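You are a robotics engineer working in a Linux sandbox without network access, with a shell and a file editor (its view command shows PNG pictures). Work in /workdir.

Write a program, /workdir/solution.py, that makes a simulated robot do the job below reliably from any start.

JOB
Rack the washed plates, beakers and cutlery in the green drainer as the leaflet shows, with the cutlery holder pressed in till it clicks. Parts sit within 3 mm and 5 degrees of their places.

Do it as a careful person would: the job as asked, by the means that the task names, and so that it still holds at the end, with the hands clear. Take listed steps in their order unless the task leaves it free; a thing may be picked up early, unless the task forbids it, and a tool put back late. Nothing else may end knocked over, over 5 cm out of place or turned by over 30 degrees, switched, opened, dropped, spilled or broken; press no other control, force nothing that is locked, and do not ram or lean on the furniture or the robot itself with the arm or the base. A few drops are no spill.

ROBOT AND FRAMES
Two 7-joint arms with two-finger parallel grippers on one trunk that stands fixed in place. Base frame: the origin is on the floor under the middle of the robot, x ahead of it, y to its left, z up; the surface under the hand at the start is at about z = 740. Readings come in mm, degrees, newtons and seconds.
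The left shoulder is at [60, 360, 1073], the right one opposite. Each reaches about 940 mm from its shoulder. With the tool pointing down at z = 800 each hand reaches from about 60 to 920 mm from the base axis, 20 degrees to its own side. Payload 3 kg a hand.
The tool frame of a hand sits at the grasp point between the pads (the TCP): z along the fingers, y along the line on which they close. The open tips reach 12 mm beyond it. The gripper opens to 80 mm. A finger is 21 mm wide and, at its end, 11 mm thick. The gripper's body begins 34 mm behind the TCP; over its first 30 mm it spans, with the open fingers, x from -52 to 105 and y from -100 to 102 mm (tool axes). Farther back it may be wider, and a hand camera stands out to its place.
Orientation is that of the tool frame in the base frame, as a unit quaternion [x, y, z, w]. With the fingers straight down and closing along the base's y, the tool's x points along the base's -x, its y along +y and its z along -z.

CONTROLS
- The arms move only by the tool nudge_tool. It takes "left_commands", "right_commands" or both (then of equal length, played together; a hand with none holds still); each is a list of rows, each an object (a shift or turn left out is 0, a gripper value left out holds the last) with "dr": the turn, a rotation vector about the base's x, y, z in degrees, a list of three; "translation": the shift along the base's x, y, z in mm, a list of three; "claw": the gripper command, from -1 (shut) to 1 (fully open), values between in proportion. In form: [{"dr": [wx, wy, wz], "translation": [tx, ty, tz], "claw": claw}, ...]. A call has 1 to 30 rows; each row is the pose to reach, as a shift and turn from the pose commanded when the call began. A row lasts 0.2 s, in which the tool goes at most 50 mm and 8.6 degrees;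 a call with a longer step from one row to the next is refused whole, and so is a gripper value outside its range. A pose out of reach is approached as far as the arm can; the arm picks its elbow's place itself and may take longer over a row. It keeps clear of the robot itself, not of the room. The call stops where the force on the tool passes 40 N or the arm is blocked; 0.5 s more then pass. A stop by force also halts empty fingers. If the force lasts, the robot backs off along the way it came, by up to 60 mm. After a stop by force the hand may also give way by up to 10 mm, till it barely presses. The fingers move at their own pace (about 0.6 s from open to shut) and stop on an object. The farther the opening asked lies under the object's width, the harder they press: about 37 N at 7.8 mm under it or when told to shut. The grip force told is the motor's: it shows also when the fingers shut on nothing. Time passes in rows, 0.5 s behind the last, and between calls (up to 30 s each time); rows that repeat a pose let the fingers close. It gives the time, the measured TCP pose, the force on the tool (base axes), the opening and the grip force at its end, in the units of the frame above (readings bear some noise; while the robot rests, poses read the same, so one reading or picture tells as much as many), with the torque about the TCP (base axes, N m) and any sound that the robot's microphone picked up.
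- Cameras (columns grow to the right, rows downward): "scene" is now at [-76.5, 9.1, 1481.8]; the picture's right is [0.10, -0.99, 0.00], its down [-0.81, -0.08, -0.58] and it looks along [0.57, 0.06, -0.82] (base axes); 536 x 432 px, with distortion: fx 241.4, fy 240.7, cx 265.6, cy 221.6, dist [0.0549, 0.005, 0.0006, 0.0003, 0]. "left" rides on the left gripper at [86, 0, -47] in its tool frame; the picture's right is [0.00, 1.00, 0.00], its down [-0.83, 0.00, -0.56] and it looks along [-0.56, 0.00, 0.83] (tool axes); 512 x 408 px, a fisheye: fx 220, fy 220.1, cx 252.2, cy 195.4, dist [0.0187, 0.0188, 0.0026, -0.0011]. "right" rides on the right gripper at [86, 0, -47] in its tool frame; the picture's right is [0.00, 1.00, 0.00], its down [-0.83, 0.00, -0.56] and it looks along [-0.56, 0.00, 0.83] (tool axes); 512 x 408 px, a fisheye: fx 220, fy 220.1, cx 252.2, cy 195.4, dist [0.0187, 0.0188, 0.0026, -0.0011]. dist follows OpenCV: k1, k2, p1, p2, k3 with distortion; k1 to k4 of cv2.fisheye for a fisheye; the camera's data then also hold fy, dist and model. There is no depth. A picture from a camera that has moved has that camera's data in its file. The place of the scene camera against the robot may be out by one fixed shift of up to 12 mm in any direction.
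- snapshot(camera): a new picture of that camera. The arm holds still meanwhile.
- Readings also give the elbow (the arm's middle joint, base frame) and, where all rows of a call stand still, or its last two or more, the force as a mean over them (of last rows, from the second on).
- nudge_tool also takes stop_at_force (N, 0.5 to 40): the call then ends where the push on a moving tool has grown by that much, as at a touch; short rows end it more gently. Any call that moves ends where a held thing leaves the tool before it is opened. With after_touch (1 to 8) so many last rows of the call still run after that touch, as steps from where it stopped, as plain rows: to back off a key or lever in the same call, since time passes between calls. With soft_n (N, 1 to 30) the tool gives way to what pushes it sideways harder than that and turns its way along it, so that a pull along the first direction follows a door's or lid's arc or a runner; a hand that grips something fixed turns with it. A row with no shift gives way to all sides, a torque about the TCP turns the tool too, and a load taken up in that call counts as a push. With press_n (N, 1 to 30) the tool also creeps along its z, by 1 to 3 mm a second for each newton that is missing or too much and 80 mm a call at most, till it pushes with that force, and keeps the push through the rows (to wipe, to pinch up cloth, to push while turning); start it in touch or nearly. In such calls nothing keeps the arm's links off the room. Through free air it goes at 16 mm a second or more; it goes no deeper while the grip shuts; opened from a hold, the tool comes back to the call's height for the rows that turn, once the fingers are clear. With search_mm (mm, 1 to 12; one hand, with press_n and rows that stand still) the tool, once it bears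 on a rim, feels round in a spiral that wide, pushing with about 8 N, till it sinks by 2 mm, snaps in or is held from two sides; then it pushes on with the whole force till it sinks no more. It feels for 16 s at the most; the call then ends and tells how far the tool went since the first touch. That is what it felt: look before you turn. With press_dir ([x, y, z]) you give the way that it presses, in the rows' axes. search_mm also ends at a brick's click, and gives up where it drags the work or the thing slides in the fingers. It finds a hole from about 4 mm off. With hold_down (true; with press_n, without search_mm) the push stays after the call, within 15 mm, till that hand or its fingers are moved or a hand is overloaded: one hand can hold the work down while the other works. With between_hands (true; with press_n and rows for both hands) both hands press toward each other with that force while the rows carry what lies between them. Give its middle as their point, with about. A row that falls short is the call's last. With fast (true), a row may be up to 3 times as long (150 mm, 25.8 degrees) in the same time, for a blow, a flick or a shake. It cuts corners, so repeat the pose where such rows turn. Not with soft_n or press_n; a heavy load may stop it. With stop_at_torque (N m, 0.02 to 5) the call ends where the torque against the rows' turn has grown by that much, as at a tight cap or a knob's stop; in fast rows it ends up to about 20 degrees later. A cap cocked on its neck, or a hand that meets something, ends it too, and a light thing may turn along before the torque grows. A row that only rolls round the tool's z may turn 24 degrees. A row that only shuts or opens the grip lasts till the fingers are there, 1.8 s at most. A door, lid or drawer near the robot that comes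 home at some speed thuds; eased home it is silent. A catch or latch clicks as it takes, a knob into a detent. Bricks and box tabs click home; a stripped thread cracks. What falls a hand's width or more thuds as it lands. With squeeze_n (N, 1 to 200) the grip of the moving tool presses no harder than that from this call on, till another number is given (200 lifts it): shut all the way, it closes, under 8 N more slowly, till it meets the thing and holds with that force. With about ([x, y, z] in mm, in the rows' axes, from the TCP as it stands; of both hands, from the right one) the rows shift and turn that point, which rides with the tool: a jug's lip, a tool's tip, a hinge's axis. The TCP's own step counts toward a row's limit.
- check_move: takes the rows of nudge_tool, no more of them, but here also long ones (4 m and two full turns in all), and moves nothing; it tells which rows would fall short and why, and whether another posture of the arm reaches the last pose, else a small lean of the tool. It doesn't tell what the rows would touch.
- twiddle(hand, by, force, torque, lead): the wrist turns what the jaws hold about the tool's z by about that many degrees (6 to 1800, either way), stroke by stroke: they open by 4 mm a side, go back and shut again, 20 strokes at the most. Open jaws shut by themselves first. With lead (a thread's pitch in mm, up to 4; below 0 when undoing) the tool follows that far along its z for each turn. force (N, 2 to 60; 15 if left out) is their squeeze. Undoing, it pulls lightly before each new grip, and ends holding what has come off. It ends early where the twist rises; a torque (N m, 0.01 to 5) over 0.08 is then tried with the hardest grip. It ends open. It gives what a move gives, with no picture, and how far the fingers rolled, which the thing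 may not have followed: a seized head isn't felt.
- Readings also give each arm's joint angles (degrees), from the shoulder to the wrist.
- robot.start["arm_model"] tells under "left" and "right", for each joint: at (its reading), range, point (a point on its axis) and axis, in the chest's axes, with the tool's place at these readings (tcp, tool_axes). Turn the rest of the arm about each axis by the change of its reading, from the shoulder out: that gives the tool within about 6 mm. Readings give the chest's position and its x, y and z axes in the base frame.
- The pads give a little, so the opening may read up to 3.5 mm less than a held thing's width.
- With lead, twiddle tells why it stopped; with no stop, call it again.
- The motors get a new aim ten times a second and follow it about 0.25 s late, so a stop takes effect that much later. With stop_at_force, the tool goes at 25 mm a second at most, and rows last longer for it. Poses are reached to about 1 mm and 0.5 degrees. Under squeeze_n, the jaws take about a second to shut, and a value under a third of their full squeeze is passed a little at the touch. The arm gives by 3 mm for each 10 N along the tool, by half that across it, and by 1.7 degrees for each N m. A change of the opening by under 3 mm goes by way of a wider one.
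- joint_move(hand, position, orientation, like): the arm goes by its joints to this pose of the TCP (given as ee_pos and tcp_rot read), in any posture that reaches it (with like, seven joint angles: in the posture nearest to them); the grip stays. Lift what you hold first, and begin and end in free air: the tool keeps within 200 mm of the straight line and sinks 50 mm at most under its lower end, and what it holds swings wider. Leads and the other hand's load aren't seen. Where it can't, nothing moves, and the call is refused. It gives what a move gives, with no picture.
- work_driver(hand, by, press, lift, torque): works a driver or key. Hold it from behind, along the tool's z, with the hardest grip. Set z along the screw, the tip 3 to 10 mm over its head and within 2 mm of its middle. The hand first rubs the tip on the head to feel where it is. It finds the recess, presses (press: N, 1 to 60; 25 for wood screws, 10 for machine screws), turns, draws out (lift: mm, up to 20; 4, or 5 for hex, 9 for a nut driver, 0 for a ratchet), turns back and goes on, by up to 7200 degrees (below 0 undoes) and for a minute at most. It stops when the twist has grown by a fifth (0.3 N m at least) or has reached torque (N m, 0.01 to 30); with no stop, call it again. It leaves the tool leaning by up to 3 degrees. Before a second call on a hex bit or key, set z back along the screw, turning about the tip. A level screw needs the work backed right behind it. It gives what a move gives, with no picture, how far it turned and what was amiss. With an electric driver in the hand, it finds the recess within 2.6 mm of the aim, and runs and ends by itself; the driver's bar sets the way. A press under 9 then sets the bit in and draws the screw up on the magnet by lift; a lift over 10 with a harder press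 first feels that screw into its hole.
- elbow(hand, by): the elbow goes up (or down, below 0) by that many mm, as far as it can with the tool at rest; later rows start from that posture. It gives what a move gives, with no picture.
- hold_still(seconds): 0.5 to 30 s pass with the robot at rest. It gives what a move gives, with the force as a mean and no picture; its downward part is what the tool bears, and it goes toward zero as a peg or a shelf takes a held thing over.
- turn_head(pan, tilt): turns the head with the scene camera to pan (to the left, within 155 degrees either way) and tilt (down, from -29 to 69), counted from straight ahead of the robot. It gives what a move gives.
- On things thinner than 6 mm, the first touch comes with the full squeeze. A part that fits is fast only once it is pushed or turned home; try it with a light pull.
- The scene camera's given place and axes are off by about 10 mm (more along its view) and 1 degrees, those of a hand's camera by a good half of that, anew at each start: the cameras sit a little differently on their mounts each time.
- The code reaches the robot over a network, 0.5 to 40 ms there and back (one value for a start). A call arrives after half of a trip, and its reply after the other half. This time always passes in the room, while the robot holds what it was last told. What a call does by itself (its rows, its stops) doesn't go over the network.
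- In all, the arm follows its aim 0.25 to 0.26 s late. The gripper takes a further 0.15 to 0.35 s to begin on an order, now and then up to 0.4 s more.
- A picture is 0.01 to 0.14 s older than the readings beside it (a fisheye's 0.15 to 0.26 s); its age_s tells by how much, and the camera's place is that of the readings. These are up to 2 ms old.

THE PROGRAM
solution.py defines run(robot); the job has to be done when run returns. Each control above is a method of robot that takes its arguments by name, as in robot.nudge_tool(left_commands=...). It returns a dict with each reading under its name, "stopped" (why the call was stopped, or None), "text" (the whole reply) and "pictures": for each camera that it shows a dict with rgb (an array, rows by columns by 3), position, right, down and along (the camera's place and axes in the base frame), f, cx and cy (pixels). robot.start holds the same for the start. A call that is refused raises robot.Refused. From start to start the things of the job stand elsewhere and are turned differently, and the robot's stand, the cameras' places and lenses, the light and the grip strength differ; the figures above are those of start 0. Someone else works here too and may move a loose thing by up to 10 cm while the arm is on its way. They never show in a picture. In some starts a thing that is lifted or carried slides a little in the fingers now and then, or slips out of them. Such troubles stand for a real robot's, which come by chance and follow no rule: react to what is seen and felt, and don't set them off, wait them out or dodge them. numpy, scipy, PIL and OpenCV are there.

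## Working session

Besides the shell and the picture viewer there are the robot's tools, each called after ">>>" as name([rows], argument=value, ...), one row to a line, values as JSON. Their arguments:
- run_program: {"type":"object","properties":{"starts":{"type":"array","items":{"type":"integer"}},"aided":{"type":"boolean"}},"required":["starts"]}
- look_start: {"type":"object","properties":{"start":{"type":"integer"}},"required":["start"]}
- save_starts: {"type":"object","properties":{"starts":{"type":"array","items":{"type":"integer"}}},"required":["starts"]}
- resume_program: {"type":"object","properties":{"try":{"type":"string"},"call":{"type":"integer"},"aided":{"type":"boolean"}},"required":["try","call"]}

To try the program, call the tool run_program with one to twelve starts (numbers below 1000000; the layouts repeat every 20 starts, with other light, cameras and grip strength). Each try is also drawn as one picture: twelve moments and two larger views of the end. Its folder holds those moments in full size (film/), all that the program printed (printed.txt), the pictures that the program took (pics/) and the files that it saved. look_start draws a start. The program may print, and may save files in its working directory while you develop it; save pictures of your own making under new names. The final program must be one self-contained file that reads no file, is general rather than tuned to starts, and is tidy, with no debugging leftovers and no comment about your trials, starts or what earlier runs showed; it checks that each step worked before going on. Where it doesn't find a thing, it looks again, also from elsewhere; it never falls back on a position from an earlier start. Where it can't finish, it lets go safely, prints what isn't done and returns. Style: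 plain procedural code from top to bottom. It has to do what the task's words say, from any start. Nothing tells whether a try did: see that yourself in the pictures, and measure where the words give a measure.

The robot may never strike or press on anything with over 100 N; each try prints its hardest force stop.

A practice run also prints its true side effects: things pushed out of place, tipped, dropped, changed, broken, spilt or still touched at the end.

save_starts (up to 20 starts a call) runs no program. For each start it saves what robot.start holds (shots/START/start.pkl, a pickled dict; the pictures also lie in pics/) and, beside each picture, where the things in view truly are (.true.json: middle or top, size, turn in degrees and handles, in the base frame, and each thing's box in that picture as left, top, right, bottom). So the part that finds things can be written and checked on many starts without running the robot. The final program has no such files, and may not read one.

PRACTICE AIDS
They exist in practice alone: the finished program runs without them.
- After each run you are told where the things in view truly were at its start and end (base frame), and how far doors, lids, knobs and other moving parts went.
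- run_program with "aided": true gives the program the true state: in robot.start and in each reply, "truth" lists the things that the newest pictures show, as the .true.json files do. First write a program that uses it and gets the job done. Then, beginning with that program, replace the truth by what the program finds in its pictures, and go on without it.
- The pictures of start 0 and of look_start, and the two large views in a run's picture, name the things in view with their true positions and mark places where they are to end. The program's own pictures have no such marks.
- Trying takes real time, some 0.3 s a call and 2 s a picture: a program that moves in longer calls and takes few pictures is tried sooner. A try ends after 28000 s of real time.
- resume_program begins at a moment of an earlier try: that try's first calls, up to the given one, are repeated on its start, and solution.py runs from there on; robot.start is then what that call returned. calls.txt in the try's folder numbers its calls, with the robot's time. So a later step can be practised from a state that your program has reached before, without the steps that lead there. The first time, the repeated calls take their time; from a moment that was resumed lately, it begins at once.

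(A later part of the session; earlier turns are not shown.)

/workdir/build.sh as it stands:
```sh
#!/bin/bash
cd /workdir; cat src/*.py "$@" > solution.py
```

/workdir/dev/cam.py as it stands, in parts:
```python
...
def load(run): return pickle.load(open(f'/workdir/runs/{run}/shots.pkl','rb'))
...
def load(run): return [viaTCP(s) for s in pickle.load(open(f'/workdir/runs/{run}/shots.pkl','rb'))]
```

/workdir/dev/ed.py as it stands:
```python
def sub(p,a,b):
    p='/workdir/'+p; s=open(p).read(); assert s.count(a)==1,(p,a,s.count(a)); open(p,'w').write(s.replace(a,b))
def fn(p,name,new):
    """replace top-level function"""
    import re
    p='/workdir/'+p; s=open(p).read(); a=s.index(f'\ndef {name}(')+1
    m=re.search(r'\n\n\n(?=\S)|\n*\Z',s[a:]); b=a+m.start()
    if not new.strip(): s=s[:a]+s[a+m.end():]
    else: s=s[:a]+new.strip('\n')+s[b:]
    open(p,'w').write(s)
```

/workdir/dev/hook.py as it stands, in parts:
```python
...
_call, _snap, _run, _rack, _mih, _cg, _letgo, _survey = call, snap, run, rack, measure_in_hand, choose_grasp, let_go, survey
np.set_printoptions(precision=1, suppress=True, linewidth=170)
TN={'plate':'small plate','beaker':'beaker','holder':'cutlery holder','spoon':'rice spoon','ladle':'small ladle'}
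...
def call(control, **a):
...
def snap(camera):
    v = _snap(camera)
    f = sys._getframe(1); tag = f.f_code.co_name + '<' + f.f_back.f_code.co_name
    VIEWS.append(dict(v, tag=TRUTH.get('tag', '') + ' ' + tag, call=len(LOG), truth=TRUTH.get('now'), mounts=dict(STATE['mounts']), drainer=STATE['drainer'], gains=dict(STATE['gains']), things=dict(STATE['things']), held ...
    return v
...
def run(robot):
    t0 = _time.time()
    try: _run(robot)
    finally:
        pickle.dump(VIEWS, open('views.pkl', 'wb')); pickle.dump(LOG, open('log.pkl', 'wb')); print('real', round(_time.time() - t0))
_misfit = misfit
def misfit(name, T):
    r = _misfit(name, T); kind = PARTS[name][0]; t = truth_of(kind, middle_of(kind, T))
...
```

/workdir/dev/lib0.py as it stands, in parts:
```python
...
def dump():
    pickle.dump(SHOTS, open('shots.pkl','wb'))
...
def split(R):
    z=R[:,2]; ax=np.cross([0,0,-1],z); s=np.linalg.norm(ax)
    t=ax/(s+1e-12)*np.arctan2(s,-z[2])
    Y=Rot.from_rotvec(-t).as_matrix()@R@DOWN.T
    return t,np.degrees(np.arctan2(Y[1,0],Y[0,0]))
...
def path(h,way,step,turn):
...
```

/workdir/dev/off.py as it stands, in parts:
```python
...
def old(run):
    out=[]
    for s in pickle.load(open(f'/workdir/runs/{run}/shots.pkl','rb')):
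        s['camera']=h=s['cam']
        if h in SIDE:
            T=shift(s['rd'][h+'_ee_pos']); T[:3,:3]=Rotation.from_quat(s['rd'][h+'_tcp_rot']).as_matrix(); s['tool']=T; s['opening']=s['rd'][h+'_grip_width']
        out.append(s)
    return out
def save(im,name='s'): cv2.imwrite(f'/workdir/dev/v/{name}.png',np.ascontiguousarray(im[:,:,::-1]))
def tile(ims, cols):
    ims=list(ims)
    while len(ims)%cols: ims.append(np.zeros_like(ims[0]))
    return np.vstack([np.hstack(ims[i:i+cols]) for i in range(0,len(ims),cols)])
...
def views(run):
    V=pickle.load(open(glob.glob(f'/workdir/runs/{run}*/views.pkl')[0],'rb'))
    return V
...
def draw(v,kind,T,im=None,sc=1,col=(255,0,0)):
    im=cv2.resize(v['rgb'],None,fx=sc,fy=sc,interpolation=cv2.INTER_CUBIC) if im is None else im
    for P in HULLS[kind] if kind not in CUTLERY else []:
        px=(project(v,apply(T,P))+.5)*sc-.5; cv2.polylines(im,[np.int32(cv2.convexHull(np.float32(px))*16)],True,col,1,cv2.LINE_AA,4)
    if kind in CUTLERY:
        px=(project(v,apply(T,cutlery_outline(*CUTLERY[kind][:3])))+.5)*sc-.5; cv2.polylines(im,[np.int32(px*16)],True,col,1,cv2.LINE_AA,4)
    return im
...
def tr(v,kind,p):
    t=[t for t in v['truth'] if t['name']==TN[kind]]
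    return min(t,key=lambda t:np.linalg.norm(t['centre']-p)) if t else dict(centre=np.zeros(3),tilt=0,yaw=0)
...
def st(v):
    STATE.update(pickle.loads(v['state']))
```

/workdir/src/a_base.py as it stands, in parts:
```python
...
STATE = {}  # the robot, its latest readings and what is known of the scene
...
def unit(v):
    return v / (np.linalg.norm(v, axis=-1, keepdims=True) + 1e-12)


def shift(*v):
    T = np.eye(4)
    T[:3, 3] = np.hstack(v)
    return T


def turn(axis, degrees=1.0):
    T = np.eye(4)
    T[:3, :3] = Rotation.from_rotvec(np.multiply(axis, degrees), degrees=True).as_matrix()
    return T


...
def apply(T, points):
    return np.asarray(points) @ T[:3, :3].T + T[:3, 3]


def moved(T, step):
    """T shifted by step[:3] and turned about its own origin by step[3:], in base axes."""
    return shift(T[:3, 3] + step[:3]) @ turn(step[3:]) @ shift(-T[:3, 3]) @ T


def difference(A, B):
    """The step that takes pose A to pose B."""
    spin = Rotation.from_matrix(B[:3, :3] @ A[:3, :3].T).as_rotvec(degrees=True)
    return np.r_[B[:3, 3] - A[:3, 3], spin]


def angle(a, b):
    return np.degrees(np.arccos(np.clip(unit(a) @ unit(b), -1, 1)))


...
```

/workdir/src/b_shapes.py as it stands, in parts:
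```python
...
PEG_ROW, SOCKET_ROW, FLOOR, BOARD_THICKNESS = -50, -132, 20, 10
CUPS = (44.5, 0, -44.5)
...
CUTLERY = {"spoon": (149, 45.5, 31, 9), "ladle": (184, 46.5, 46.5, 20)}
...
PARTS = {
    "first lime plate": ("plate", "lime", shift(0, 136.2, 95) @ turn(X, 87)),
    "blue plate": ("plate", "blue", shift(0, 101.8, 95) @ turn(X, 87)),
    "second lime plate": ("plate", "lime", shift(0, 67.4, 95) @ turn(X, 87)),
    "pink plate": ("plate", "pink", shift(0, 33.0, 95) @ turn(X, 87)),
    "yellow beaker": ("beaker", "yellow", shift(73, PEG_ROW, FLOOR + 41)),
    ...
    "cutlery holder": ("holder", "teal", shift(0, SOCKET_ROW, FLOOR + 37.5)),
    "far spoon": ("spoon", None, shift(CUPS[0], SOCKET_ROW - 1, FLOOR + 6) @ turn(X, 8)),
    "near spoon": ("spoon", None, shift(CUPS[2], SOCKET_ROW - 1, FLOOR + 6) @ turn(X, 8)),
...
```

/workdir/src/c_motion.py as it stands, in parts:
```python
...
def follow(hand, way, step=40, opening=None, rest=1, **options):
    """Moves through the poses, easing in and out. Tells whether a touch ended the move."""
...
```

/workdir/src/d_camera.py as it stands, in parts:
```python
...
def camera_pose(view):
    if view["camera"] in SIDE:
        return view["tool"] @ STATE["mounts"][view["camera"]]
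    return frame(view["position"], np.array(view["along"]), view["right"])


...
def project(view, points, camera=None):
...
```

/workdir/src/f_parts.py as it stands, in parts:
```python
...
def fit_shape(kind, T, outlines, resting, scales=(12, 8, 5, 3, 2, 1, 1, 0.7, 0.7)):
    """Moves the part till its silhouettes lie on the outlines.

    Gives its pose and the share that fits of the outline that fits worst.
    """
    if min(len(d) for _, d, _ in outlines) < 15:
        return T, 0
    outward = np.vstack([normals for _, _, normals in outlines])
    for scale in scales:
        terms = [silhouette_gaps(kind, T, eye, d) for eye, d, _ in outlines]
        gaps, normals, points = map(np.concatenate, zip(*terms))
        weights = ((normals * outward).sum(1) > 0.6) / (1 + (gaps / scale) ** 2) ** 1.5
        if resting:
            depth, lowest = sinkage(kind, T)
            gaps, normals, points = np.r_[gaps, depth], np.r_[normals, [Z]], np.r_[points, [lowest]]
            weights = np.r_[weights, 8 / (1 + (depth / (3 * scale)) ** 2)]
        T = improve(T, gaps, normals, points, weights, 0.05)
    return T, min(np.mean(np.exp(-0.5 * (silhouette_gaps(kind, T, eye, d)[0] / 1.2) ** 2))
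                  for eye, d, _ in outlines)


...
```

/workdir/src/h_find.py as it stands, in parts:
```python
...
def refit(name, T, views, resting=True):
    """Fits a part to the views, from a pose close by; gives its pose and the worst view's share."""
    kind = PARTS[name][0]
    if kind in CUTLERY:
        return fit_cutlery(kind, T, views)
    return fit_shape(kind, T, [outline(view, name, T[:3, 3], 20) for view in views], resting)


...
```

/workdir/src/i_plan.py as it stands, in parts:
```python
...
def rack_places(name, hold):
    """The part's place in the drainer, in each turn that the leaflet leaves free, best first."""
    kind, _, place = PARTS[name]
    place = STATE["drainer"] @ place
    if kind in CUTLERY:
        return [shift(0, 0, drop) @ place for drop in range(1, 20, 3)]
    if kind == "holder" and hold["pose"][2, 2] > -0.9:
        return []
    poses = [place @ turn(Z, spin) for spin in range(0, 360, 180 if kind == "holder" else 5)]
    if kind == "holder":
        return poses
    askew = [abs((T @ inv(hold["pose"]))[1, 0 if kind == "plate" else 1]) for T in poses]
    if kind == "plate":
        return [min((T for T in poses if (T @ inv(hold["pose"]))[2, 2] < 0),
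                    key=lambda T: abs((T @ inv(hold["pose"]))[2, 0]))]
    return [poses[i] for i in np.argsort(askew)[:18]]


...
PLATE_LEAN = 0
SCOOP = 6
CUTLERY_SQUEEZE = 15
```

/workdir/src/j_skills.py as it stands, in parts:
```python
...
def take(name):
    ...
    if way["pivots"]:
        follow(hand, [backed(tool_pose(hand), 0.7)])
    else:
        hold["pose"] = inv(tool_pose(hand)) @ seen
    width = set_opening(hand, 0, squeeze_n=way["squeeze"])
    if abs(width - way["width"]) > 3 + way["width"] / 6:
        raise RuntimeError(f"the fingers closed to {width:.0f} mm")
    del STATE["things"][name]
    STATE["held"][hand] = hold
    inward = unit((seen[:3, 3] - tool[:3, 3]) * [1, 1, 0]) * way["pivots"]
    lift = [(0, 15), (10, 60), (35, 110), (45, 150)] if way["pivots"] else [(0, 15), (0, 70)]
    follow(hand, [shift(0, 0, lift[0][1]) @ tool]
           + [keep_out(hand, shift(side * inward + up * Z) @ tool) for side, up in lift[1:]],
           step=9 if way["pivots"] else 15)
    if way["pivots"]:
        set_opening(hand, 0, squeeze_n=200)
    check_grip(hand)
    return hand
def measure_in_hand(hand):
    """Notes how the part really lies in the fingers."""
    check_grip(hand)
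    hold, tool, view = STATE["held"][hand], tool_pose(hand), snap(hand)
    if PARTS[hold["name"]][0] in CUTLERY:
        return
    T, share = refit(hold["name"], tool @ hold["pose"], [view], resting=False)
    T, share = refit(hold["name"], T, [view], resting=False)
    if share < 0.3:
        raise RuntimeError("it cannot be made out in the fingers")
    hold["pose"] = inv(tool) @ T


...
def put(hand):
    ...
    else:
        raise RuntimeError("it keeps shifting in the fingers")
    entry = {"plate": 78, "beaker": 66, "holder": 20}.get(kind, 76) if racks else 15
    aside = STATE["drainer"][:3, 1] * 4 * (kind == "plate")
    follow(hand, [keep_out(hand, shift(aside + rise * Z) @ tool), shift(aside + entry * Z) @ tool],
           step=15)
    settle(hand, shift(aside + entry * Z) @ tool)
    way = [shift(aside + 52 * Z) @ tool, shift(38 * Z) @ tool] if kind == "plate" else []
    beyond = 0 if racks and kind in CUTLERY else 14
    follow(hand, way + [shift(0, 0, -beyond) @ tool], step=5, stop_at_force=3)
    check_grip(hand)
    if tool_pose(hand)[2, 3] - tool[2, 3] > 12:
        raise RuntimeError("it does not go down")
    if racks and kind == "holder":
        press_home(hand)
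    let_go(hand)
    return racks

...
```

>>> run_program(starts=[23], aided=true)

```text
start 23: the program ran to its end; ended at 495 s after 257 calls; force stops 0; side effects: none; picture: runs/020_start23/film.png
truly, at the start (base frame, mm): small plate middle [365.0, 345.0, 763.0], turned -90.0 degrees; small plate middle [568.0, 561.0, 763.0], turned -167.0 degrees; small plate middle [545.0, 345.0, 763.0], turned -90.0 degrees; small plate middle [365.0, 525.0, 763.0], turned -90.0 degrees; beaker middle [572.0, -389.0, 781.0], turned 39.0 degrees; beaker middle [679.0, -331.0, 781.0], turned -164.0 degrees; beaker middle [692.0, -124.0, 781.0], turned -142.0 degrees; rice spoon middle [440.0, -205.0, 755.0], turned 26.0 degrees; rice spoon middle [383.0, -205.0, 755.0], turned 26.0 degrees; small ladle middle [320.0, -223.0, 761.0], turned 100.0 degrees; cutlery holder middle [513.0, -220.0, 788.0], turned 0.0 degrees; drainer leaflet middle [776.0, 173.0, 873.0], turned -90.0 degrees; long draining board middle [455.0, 140.0, 754.0], turned -90.0 degrees; dish drainer middle [455.0, 75.0, 794.0], turned -90.0 degrees
truly, at the end (base frame, mm): small plate middle [455.0, 144.0, 845.0], turned -174.0 degrees; small plate middle [455.0, 178.0, 844.0], turned 179.0 degrees; small plate middle [455.0, 212.0, 845.0], turned -7.0 degrees; small plate middle [455.0, 110.0, 846.0], turned -7.0 degrees; beaker middle [381.0, 26.0, 811.0], turned 135.0 degrees; beaker middle [458.0, 24.0, 811.0], turned -70.0 degrees; beaker middle [528.0, 26.0, 811.0], turned -69.0 degrees; rice spoon middle [497.0, -72.0, 850.0], turned -91.0 degrees; rice spoon middle [406.0, -72.0, 850.0], turned -108.0 degrees; small ladle middle [451.0, -82.0, 866.0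], turned -96.0 degrees; cutlery holder middle [454.0, -56.0, 808.0], turned -90.0 degrees
 grasp left at [364.4 345.4 762.4] tilt 0/39 tool [-0.2  0.3 29.3] cost 0 comfort 38 0.7s
   hand: shift [  1.8 -11.1  -4.1] turn 8.7 w 7.5 err [ 1.1  0.1 -6. ] tilt 78.6/78
   sits 1.6 1.1 s0.91 err [-0.1  0.4 -1. ] tilt 85.9/86
== pink plate call 83 t 168
   grasp left at [364.8 525.1 762.3] tilt 1/-22 tool [  0.4   1.  -28.1] cost 0 comfort 23 0.5s
   hand: shift [-2.6 -0.1  2.4] turn 1.5 w 4.6 err [ 0.6  0.  -1.8] tilt 88.4/87
   sits 1.8 1.0 s0.76 err [-0.2  0.2 -2. ] tilt 86.0/86
== yellow beaker call 109 t 212
   grasp right at [ 691.6 -124.2  780.8] tilt 0/-65 tool [ 0.1  0.  15.2] cost 0 comfort 122 1.6s
   hand: shift [-0.6 -0.1  0.7] turn 0.5 w 47.9 err [-0.9  0.7 -1.3] tilt 0.3/0
   sits 0.7 0.3 s0.98 err [-1.  -0.5  0. ] tilt 0.3/0
== purple beaker call 128 t 250
   grasp right at [ 678.4 -330.9  780.8] tilt 0/169 tool [-0.1 -0.4  2.3] cost 0 comfort 100 1.4s
   hand: shift [2.3 0.9 9.4] turn 11.6 w 48.3 err [-0.5 -2.1 -9.7] tilt 11.7/0
   hand: shift [-3.5  0.  -7.7] turn 12.5 w 48.3 err [ 0.4  0.4 -1.9] tilt 12.2/12
   hand: shift [0.6 0.2 1.8] turn 2.5 w 48.3 err [-0.6  0.2 -4.1] tilt 2.3/0
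   sits 1.4 0.5 s0.91 err [-0.2  0.3  0.1] tilt 0.5/0
== orange beaker call 150 t 291
   grasp right at [ 571.6 -388.7  781. ] tilt 0/-152 tool [ 0.1 -0.3 -9.6] cost 0 comfort 69 1.6s
   hand: shift [-1.1 -0.2 -0. ] turn 1.9 w 48.1 err [0.2 0.  0.1] tilt 1.8/0
   sits 1.4 0.6 s0.97 err [-0.6 -0.8  0.2] tilt 0.6/0
== cutlery holder call 170 t 326
   grasp right at [ 513.2 -220.3  787.3] tilt 0/166 tool [-0.  -0.2 90.1] cost 0 comfort 63 0.1s
   hand: shift [-1.   0.4  0.2] turn 0.9 w 31.3 err [0.5 0.6 0.4] tilt 0.9/1
   >> 184 nudge_tool the right tool went since the first touch: [1.7, 0.7, -5.4]
   >> 184 nudge_tool heard: snap
   >> 184 nudge_tool row 5 (right hand): it sank and bears again, or is held from two sides
   sits 1.1 0.5 s0.81 err [-0.6  0.7 -0.3] tilt 0.4/0
== far spoon call 188 t 362
   grasp right at [ 439.5 -206.3  758.9] tilt 90/-90 tool [28. -0. 90.] cost 0 comfort 80 0.1s
   hand: shift [0. 0. 0.] turn 0.0 w 6.0 err [ 1.1  3.8 -1.4] tilt 8.1/6
== near spoon call 210 t 404
   grasp right at [ 382.5 -200.3  758.9] tilt 90/-90 tool [28. -0. 90.] cost 0 comfort 77 0.1s
   hand: shift [0. 0. 0.] turn 0.0 w 6.0 err [-0.2  4.5 -3. ] tilt 8.2/7
== ladle call 233 t 448
   grasp right at [ 319.5 -221.3  769.9] tilt 90/-90 tool [28. -0. 90.] cost 0 comfort 55 0.1s
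   hand: shift [0. 0. 0.] turn 0.0 w 6.0 err [-0.6 10.   1.3] tilt 7.9/8
real 848
```

```bash
cd /workdir && cp solution.py dev/sol_020.py && python - <<'E'
exec(open('/workdir/dev/off.py').read())
V=views('020'); 
for t in V[-1]['truth']:
    if t['name'] in ('rice spoon','small ladle','cutlery holder'): print(t)
print([(i,v['tag'][:14]) for i,v in enumerate(V)][-16:])
im=[cv2.resize(V[i]['rgb'][60:330,100:420],None,fx=2.2,fy=2.2,interpolation=cv2.INTER_CUBIC) for i in (-2,-1)]
save(tile(im,2))
E
ls runs/020_start23 runs/020_start23/film; ls start0 start0/pics
```

```text
{'name': 'rice spoon', 'centre': [497.0, -72.0, 850.0], 'size': [10.0, 33.0, 150.0], 'yaw': -91.0, 'tilt': 14, 'foot_top_z': [776.0, 924.0]}
{'name': 'rice spoon', 'centre': [406.0, -72.0, 850.0], 'size': [10.0, 33.0, 150.0], 'yaw': -108.0, 'tilt': 15, 'foot_top_z': [776.0, 924.0]}
{'name': 'small ladle', 'centre': [451.0, -82.0, 866.0], 'size': [21.0, 48.0, 185.0], 'yaw': -96.0, 'tilt': 14, 'foot_top_z': [773.0, 959.0]}
{'name': 'cutlery holder', 'centre': [454.0, -56.0, 808.0], 'size': [34.0, 128.0, 75.0], 'yaw': -90.0, 'tilt': 0, 'foot_top_z': [770.0, 845.0]}
[(41, 'cutlery holder'), (42, 'far spoon look'), (43, 'far spoon take'), (44, 'far spoon meas'), (45, 'far spoon look'), (46, 'far spoon look'), (47, 'near spoon loo'), (48, 'near spoon tak'), (49, 'near spoon mea'), (50, 'near spoon loo'), (51, 'near spoon loo'), (52, 'ladle look<fin'), (53, 'ladle take<rac'), (54, 'ladle measure_'), (55, 'ladle look<sit'), (56, 'ladle look<sit')]
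runs/020_start23:
calls.txt
film
film.png
log.pkl
pics
printed.txt
solution.py
state_109.pkl
state_128.pkl
state_150.pkl
state_170.pkl
state_18.pkl
state_188.pkl
state_210.pkl
state_233.pkl
state_43.pkl
state_61.pkl
state_83.pkl
views.pkl

runs/020_start23/film:
00_0s.png
01_19s.png
02_55s.png
03_74s.png
04_99s.png
05_131s.png
06_165s.png
07_211s.png
08_270s.png
09_320s.png
10_400s.png
11_495s.png
start0:
pics

start0/pics:
000_left.json
000_left.png
000_right.json
000_right.png
000_scene.json
000_scene.png
```

View /workdir/dev/v/s.png

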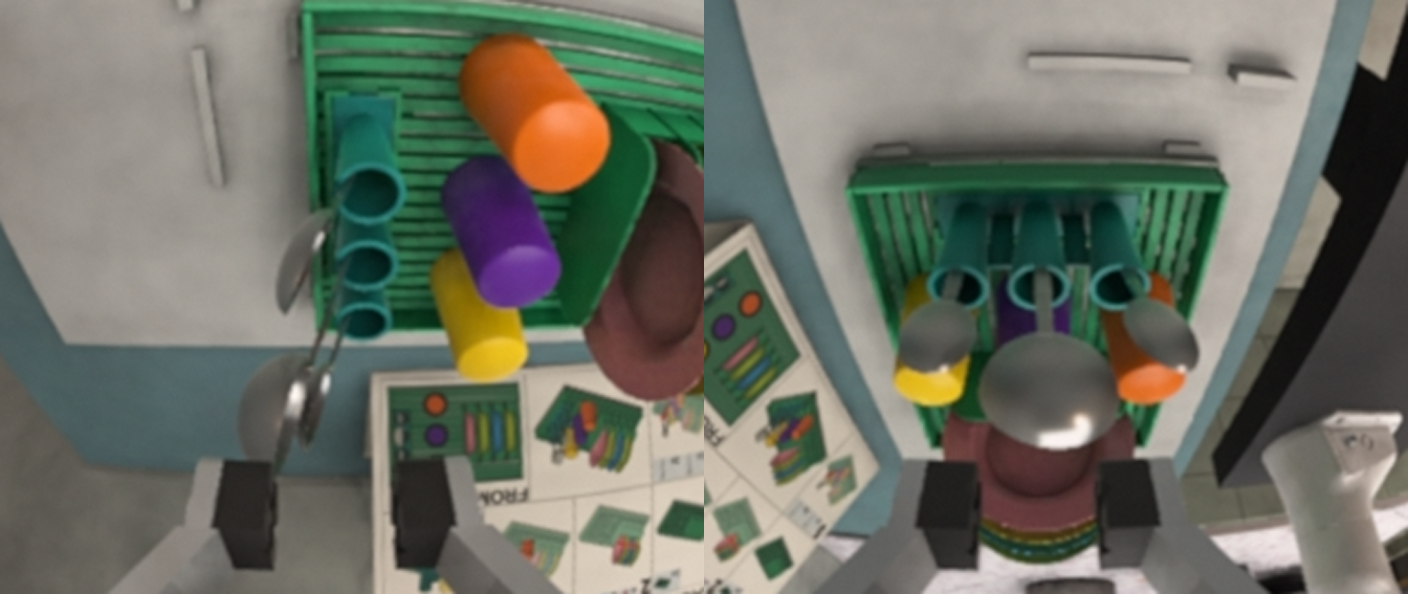

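```bash
cd /workdir && for d in runs/00[3-9]* runs/01[0-4]*; do echo $d $(ls $d/pics 2>/dev/null | grep -c png) $(ls $d | tr '\n' ' ' | cut -c1-120); done; ls dev dev/v pics
```

```text
runs/003_start0 4 calls.txt film film.png pics printed.txt solution.py
runs/004_start0 17 calls.txt film film.png pics printed.txt shots.pkl solution.py
runs/005_start0 17 calls.txt film film.png pics printed.txt shots.pkl solution.py
runs/006_start0 17 calls.txt film film.png pics printed.txt shots.pkl solution.py
runs/007_start0 3 calls.txt film film.png pics printed.txt solution.py
runs/008_start0 17 calls.txt film film.png pics printed.txt shots.pkl solution.py
runs/009_start0 26 calls.txt film film.png pics printed.txt shots.pkl solution.py
runs/010_start0 11 calls.txt film film.png pics printed.txt shots.pkl solution.py
runs/011_start0 25 calls.txt film film.png pics printed.txt shots.pkl solution.py
runs/012_start0 8 calls.txt film film.png pics printed.txt solution.py
runs/013_start0 19 calls.txt film film.png pics printed.txt shots.pkl solution.py
runs/014_start0 15 calls.txt film film.png pics printed.txt shots.pkl solution.py
dev:
calib0.py
calib1.py
calib2.py
cam.py
d1.py
e2.py
e3.py
e4.py
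ed.py
ev1.py
hook.py
last.sh
lg.py
lib0.py
m1.py
mkresume.py
off.py
plantest.py
show.py
sol_020.py
sv.py
t1.py
t2.py
t3.py
t4.py
t5.py
t6.py
t7.py
t8.py
t9.py
v
x0.npy
x1.npy

dev/v:
all0.png
all1.png
s.png
t.png

pics:
```

```bash
cd /workdir && cat > dev/e5.py <<'E'
exec(open('/workdir/dev/off.py').read())
L=shift(761,165,740)@turn(Z,4)@shift(-96.5,0,0); up=unit(np.array([134,0,265.]))
best=[]
for tgt in ((-160,70),(-60,70),(50,70)):
  c=[]
  for run in ('004_start0','005_start0','006_start0','008_start0','009_start0'):
    try: S=old(run)
    except Exception as e: continue
    for i,v in enumerate(S):
        if v['camera']=='scene': continue
        p=apply(L,tgt[0]*Y+tgt[1]*up); e=camera_pose(v); d=p-e[:3,3]
        if angle(d,e[:3,2])<45: c.append((round(np.linalg.norm(d)),run,i,v))
  c.sort(key=lambda x:x[0]); print([x[:3] for x in c[:3]]); v=c[0][3]
  g=np.linspace(-62,62,500); P=apply(L,(tgt[0]-g)[None,:,None]*Y+(tgt[1]-g)[:,None,None]*up)
  px=project(v,P).astype(np.float32); best.append(cv2.remap(v['rgb'],px[...,0],px[...,1],cv2.INTER_CUBIC))
save(tile(best,3))
E
python dev/e5.py
```

```text
[(162, '004_start0', 5), (206, '004_start0', 4), (322, '004_start0', 0)]
[(173, '004_start0', 6), (181, '004_start0', 5), (205, '004_start0', 3)]
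[(169, '004_start0', 6), (189, '004_start0', 7), (204, '004_start0', 2)]
```

View /workdir/dev/v/s.png

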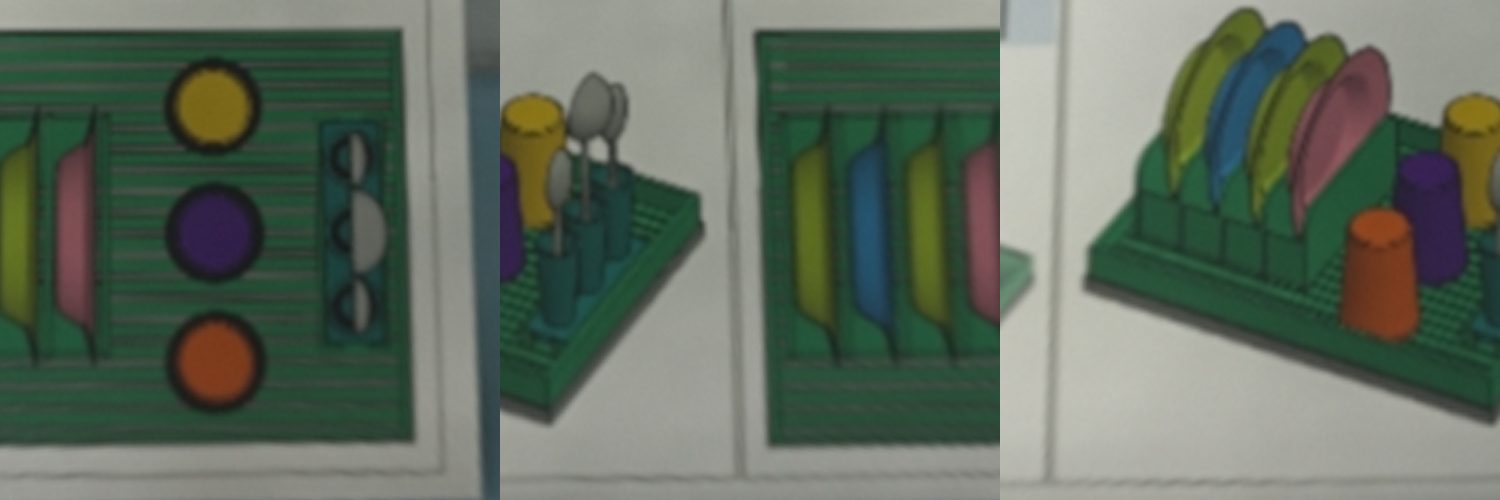

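```bash
cd /workdir && python - <<'E'
exec(open('/workdir/dev/ed.py').read())
sub('src/j_skills.py','''    beyond = 0 if racks and kind in CUTLERY else 14
    follow(hand, way + [shift(0, 0, -beyond) @ tool], step=5, stop_at_force=3)''','''    follow(hand, way + [shift(0, 0, -14) @ tool], step=5, stop_at_force=3)''')
sub('src/i_plan.py','''        return [shift(0, 0, drop) @ place for drop in range(1, 20, 3)]''','''        return [shift(0, 0, drop) @ place for drop in range(0, 12, 3)]''')
E
cat > dev/x1.py <<'E'

for n in list(PARTS)[:7]: PARTS[n] = PARTS[n]
PARTS["far spoon"] = ("spoon", None, shift(CUPS[0], SOCKET_ROW, FLOOR + 6) @ turn(X, 0))
PARTS["near spoon"] = ("spoon", None, shift(CUPS[2], SOCKET_ROW - 4, FLOOR + 6) @ turn(X, 5.5))
PARTS["ladle"] = ("ladle", None, shift(CUPS[1], SOCKET_ROW, FLOOR + 6) @ turn(X, 0))
_rack3 = rack
def report(tag):
    snap('right'); D = STATE['drainer'][:3, 3]
    print(tag, [(t['name'][-5:], (t['centre'] - D + [0, 132, 0]).round(0).tolist(), t['tilt'], t['yaw']) for t in TRUTH['now'] if t['name'] in ('rice spoon', 'small ladle') and t['centre'][2] > 800][-3:])
_lg = let_go
def let_go(hand):
    if PARTS[STATE['held'][hand]['name']][0] in CUTLERY: report('held')
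    _lg(hand); report('free')
def rack(name):
    if list(PARTS).index(name) < 7: return True
    r = _rack3(name)
    if name == 'ladle': call('hold_still', seconds=30); report('later')
    return r
E
./build.sh dev/hook.py dev/x1.py && python -c "import solution"
```

```text
(no output)
```

>>> run_program(starts=[23], aided=true)

```text
start 23: the program ran to its end; ended at 250 s after 114 calls; force stops 0; side effects: none; picture: runs/021_start23/film.png
truly, at the start (base frame, mm): small plate middle [365.0, 345.0, 763.0], turned -90.0 degrees; small plate middle [568.0, 561.0, 763.0], turned -167.0 degrees; small plate middle [545.0, 345.0, 763.0], turned -90.0 degrees; small plate middle [365.0, 525.0, 763.0], turned -90.0 degrees; beaker middle [572.0, -389.0, 781.0], turned 39.0 degrees; beaker middle [679.0, -331.0, 781.0], turned -164.0 degrees; beaker middle [692.0, -124.0, 781.0], turned -142.0 degrees; rice spoon middle [440.0, -205.0, 755.0], turned 26.0 degrees; rice spoon middle [383.0, -205.0, 755.0], turned 26.0 degrees; small ladle middle [320.0, -223.0, 761.0], turned 100.0 degrees; cutlery holder middle [513.0, -220.0, 788.0], turned 0.0 degrees; drainer leaflet middle [776.0, 173.0, 873.0], turned -90.0 degrees; long draining board middle [455.0, 140.0, 754.0], turned -90.0 degrees; dish drainer middle [455.0, 75.0, 794.0], turned -90.0 degrees
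truly, at the end (base frame, mm): small plate middle [365.0, 345.0, 763.0], turned -90.0 degrees; small plate middle [568.0, 561.0, 763.0], turned -167.0 degrees; small plate middle [545.0, 345.0, 763.0], turned -90.0 degrees; small plate middle [365.0, 525.0, 763.0], turned -90.0 degrees; beaker middle [572.0, -389.0, 781.0], turned 39.0 degrees; beaker middle [679.0, -331.0, 781.0], turned -164.0 degrees; beaker middle [692.0, -124.0, 781.0], turned -142.0 degrees; rice spoon middle [498.0, -73.0, 850.0], turned -89.0 degrees; rice spoon middle [410.0, -72.0, 852.0], turned -92.0 degrees; small ladle middle [453.0, -83.0, 866.0], turned -93.0 degrees; cutlery holder middle [455.0, -57.0, 808.0], turned -90.0 degrees
drainer [454.7  74.7 750.5] -0.05 [array([-2.1,  2.1,  6.6]), array([-1. ,  0.6, -1.7])] leaflet [678.5 173.2]
== cutlery holder call 18 t 40
   grasp right at [ 513.4 -219.7  787.9] tilt 0/77 tool [-0.2  0.  89.8] cost 0 comfort 64 0.1s
   hand: shift [-0.5 -0.6  0.1] turn 1.2 w 31.2 err [ 0.5 -0.5  0.4] tilt 1.4/1
   >> 37 nudge_tool the right tool went since the first touch: [1.7, 0.4, -6.1]
   >> 37 nudge_tool heard: snap
   >> 37 nudge_tool row 5 (right hand): it sank and bears again, or is held from two sides
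free []
   sits 1.2 0.9 s0.78 err [-0.5  0.5  0.9] tilt 0.8/0
== far spoon call 42 t 92
   grasp right at [ 439.4 -203.3  759.5] tilt 90/-90 tool [28. -0. 90.] cost 0 comfort 80 0.1s
   hand: shift [0. 0. 0.] turn 0.0 w 6.0 err [ 0.5  4.3 -2.2] tilt 0.1/2
held [('spoon', [43.0, -5.0, 103.0], 2, -90.0)]
free [('spoon', [43.0, -16.0, 100.0], 14, -89.0)]
== near spoon call 63 t 130
   grasp right at [ 380.9 -204.8  759.5] tilt 90/-92 tool [28. -1. 88.] cost 0 comfort 77 0.1s
   hand: shift [0. 0. 0.] turn 0.0 w 6.1 err [ 0.7  3.8 -1.9] tilt 5.7/3
held [('spoon', [43.0, -16.0, 100.0], 14, -89.0), ('spoon', [-46.0, -15.0, 102.0], 6, -91.0)]
free [('spoon', [43.0, -16.0, 100.0], 14, -89.0), ('spoon', [-45.0, -15.0, 102.0], 7, -91.0)]
== ladle call 90 t 175
   grasp right at [ 319.4 -221.3  770.5] tilt 90/-90 tool [28. -0. 90.] cost 0 comfort 55 0.1s
   hand: shift [0. 0. 0.] turn 0.0 w 6.1 err [-0.7 10.1 -0.9] tilt 0.2/0
held [('spoon', [43.0, -16.0, 100.0], 14, -89.0), ('spoon', [-45.0, -15.0, 102.0], 7, -91.0), ('ladle', [-1.0, -11.0, 121.0], 1, -91.0)]
free [('spoon', [43.0, -16.0, 100.0], 14, -89.0), ('spoon', [-45.0, -15.0, 102.0], 7, -92.0), ('ladle', [-2.0, -26.0, 116.0], 14, -93.0)]
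later [('spoon', [43.0, -16.0, 100.0], 14, -89.0), ('spoon', [-45.0, -15.0, 102.0], 7, -92.0), ('ladle', [-2.0, -26.0, 116.0], 14, -93.0)]
real 343
```

```bash
cd /workdir && cat > dev/e6.py <<'E'
exec(open('/workdir/dev/off.py').read())
V=views(sys.argv[1]); ims=[]
for i in eval(sys.argv[2]):
    v=V[i]; st(v); h=v['held'][v['camera']]; im=v['rgb'].copy()
    if h: draw(v,PARTS[h['name']][0],v['tool']@h['pose'],im)
    ims.append(im)
save(tile(ims,3))
E
python dev/e6.py 020 44,49,54
```

```text
(no output)
```

View /workdir/dev/v/s.png

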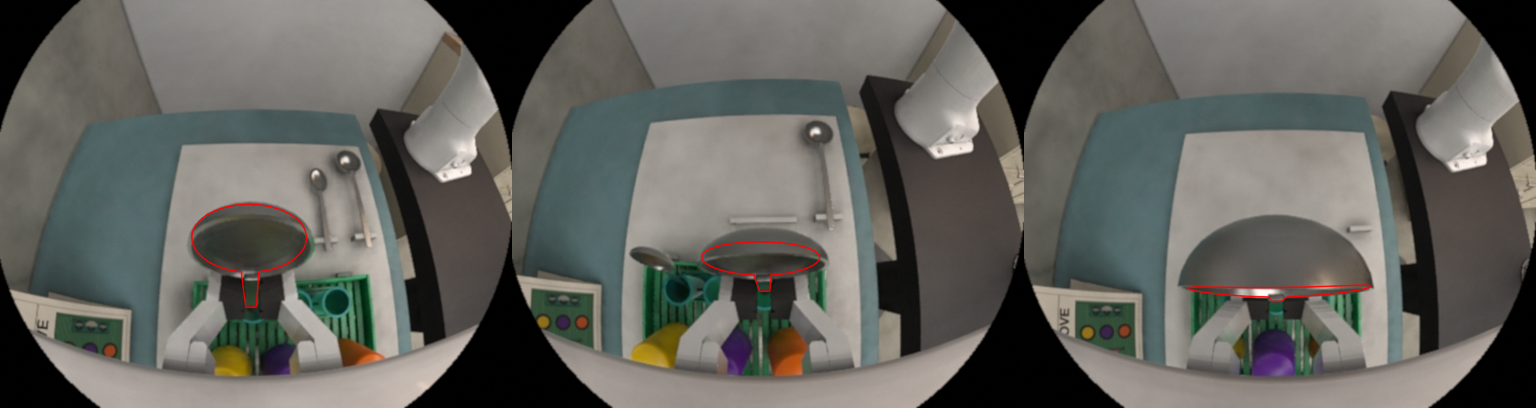

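```bash
cd /workdir && python - <<'E'
exec(open('/workdir/dev/ed.py').read())
fn('src/f_parts.py','improve','''
def improve(T, gaps, normals, points, weights, stiffness, anchor):
    """The pose after the small move that best closes gaps along the normals at points of it.

    A spring of that stiffness draws it toward the anchor.
    """
    J = np.column_stack([normals, np.cross(points - T[:3, 3], normals) * np.pi / 180])
    return moved(T, np.linalg.solve(J.T @ (J * weights[:, None]) + stiffness * np.eye(6),
                                    J.T @ (gaps * weights) + stiffness * difference(T, anchor)))
''')
sub('src/f_parts.py','''    outward = np.vstack([normals for _, _, normals in outlines])
''','''    start, outward = T, np.vstack([normals for _, _, normals in outlines])
''')
sub('src/f_parts.py','''        T = improve(T, gaps, normals, points, weights, 0.05)
''','''        T = improve(T, gaps, normals, points, weights, *((0.05, T) if resting else (SPRING, start)))
''')
sub('src/g_cutlery.py','0.3)\n    return T, min','0.3, T)\n    return T, min')
sub('src/i_plan.py','SCOOP = 6','SCOOP = 6\nSPRING = 1')
E
cat > dev/e7.py <<'E'
exec(open('/workdir/dev/off.py').read())
data=[]
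for run in sys.argv[1:]:
  for i,v in enumerate(views(run)):
    if 'measure_in' in v['tag'] and PARTS[v['held'][v['camera']]['name']][1]: data.append((run,i,v))
for SPRING in (.05,.3,1,3):
  res={}
  for run,i,v in data:
    st(v); h=v['held'][v['camera']]; name=h['name']; kind=PARTS[name][0]
    T,s=refit(name,v['tool']@h['pose'],[v],False); t=tr(v,kind,T[:3,3])
    res.setdefault(kind,[]).append(np.r_[T[:3,3]-t['centre'],angle(T[:3,2],Z)-t['tilt'],s])
  for k,r in res.items(): r=np.array(r); print(SPRING,k,len(r),'mean',r.mean(0).round(1),'max',np.abs(r[:,:4]).max(0).round(1),r[:,4].min().round(2))
E
python dev/e7.py 018 019_start21 019_start23 020
```

```text
0.05 plate 24 mean [ 1.3  0.6 -4.   0.6  0.9] max [4.4 1.2 6.  1.4] 0.81
0.05 beaker 5 mean [-0.6  0.  -2.3  0.2  0.9] max [1.1 1.2 4.2 5.1] 0.79
0.05 holder 1 mean [ 0.5  0.6  0.4 -0.1  0.9] max [0.5 0.6 0.4 0.1] 0.92
0.3 plate 24 mean [ 0.8  0.3 -2.5  0.9  0.9] max [2.6 1.1 6.2 1.7] 0.79
0.3 beaker 5 mean [-0.8 -0.4 -1.6 -1.6  0.9] max [2.2 2.8 5.7 9.5] 0.83
0.3 holder 1 mean [ 0.5  0.5  0.4 -0.2  0.9] max [0.5 0.5 0.4 0.2] 0.91
1 plate 24 mean [ 0.9  0.3 -1.8  1.2  0.8] max [2.6 2.7 6.7 2.8] 0.49
1 beaker 5 mean [-0.9 -0.6 -2.2 -2.2  0.9] max [ 2.7  3.2  8.4 11.8] 0.73
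1 holder 1 mean [ 0.4  0.5  0.5 -0.3  0.9] max [0.4 0.5 0.5 0.3] 0.91
3 plate 24 mean [ 1.2  1.4 -1.6  2.3  0.7] max [ 5.2 12.4  8.8 12.5] 0.02
3 beaker 5 mean [-0.9 -0.6 -2.3 -2.2  0.9] max [ 2.8  3.2  8.7 11.7] 0.73
3 holder 1 mean [ 0.3  0.4  0.6 -0.5  0.9] max [0.3 0.4 0.6 0.5] 0.9
```

```bash
cd /workdir && python - <<'E'
exec(open('/workdir/dev/ed.py').read())
sub('src/i_plan.py','\nSPRING = 1','')
sub('src/f_parts.py','(SPRING, start)','(0.2, start)')
sub('src/j_skills.py','''    T, share = refit(hold["name"], tool @ hold["pose"], [view], resting=False)
    T, share = refit(hold["name"], T, [view], resting=False)
''','''    T, share = refit(hold["name"], tool @ hold["as taken"], [view], resting=False)
    if share < 0.7:
        T, share = refit(hold["name"], T, [view], resting=False)
''')
sub('src/j_skills.py','''    STATE["held"][hand] = hold
''','''    STATE["held"][hand] = hold | {"as taken": hold["pose"]}
''')
s=open('src/b_shapes.py').read().replace('SOCKET_ROW - 1, FLOOR + 6) @ turn(X, 8)','SOCKET_ROW + 1, FLOOR + 6) @ turn(X, 10.5)'); open('src/b_shapes.py','w').write(s)
sub('dev/hook.py','np.set_printoptions','''_print = print; _out = None
def print(*a):
    global _out
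    _out = _out or open('dev.txt', 'w'); _print(*a, file=_out, flush=True)
np.set_printoptions''')
sub('dev/hook.py','''    try: _run(robot)
''','''    try:
        _run(robot)
        if TRUTH.get('now') is not None:
            TRUTH['tag'] = 'end'; snap('scene'); pickle.dump(TRUTH['now'], open('end.pkl', 'wb'))
''')
sub('dev/hook.py',"print('real', round(_time.time() - t0))","_print('real', round(_time.time() - t0), 'racked', len(STATE['racked']))")
E
cat > dev/sum.py <<'E'
import sys,glob,pickle,re,os,numpy as np
from collections import Counter
for d in sorted(sum((glob.glob(f'/workdir/runs/{a}*') for a in sys.argv[1:]),[])):
    if not os.path.exists(d+'/dev.txt'): print(d,'no dev.txt'); continue
    tr=Counter(re.sub(r'\(.*','',l.strip())[:70] for l in open(d+'/dev.txt') if not l.startswith((' ','==','drainer')))
    out=''
    if os.path.exists(d+'/end.pkl'):
        E=pickle.load(open(d+'/end.pkl','rb')); D=[t for t in E if t['name']=='dish drainer']
        if D:
            D=np.array(D[0]['centre'])
            out=' '.join(f"{t['name'].split()[-1][0]}({t['centre'][0]-D[0]:.0f},{t['centre'][1]-D[1]:.0f})t{t['tilt']}y{t['yaw']:.0f}" for t in E if t['name'] in ('rice spoon','small ladle') and t['centre'][2]>800)
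            out+=' P'+','.join(str(t['tilt']) for t in E if t['name']=='small plate')
    print(d.split('/')[-1],out,'|','; '.join(f"{k}{' x%d'%n if n>1 else ''}" for k,n in tr.items()))
E
./build.sh dev/hook.py && python -c "import solution"
```

```text
(no output)
```

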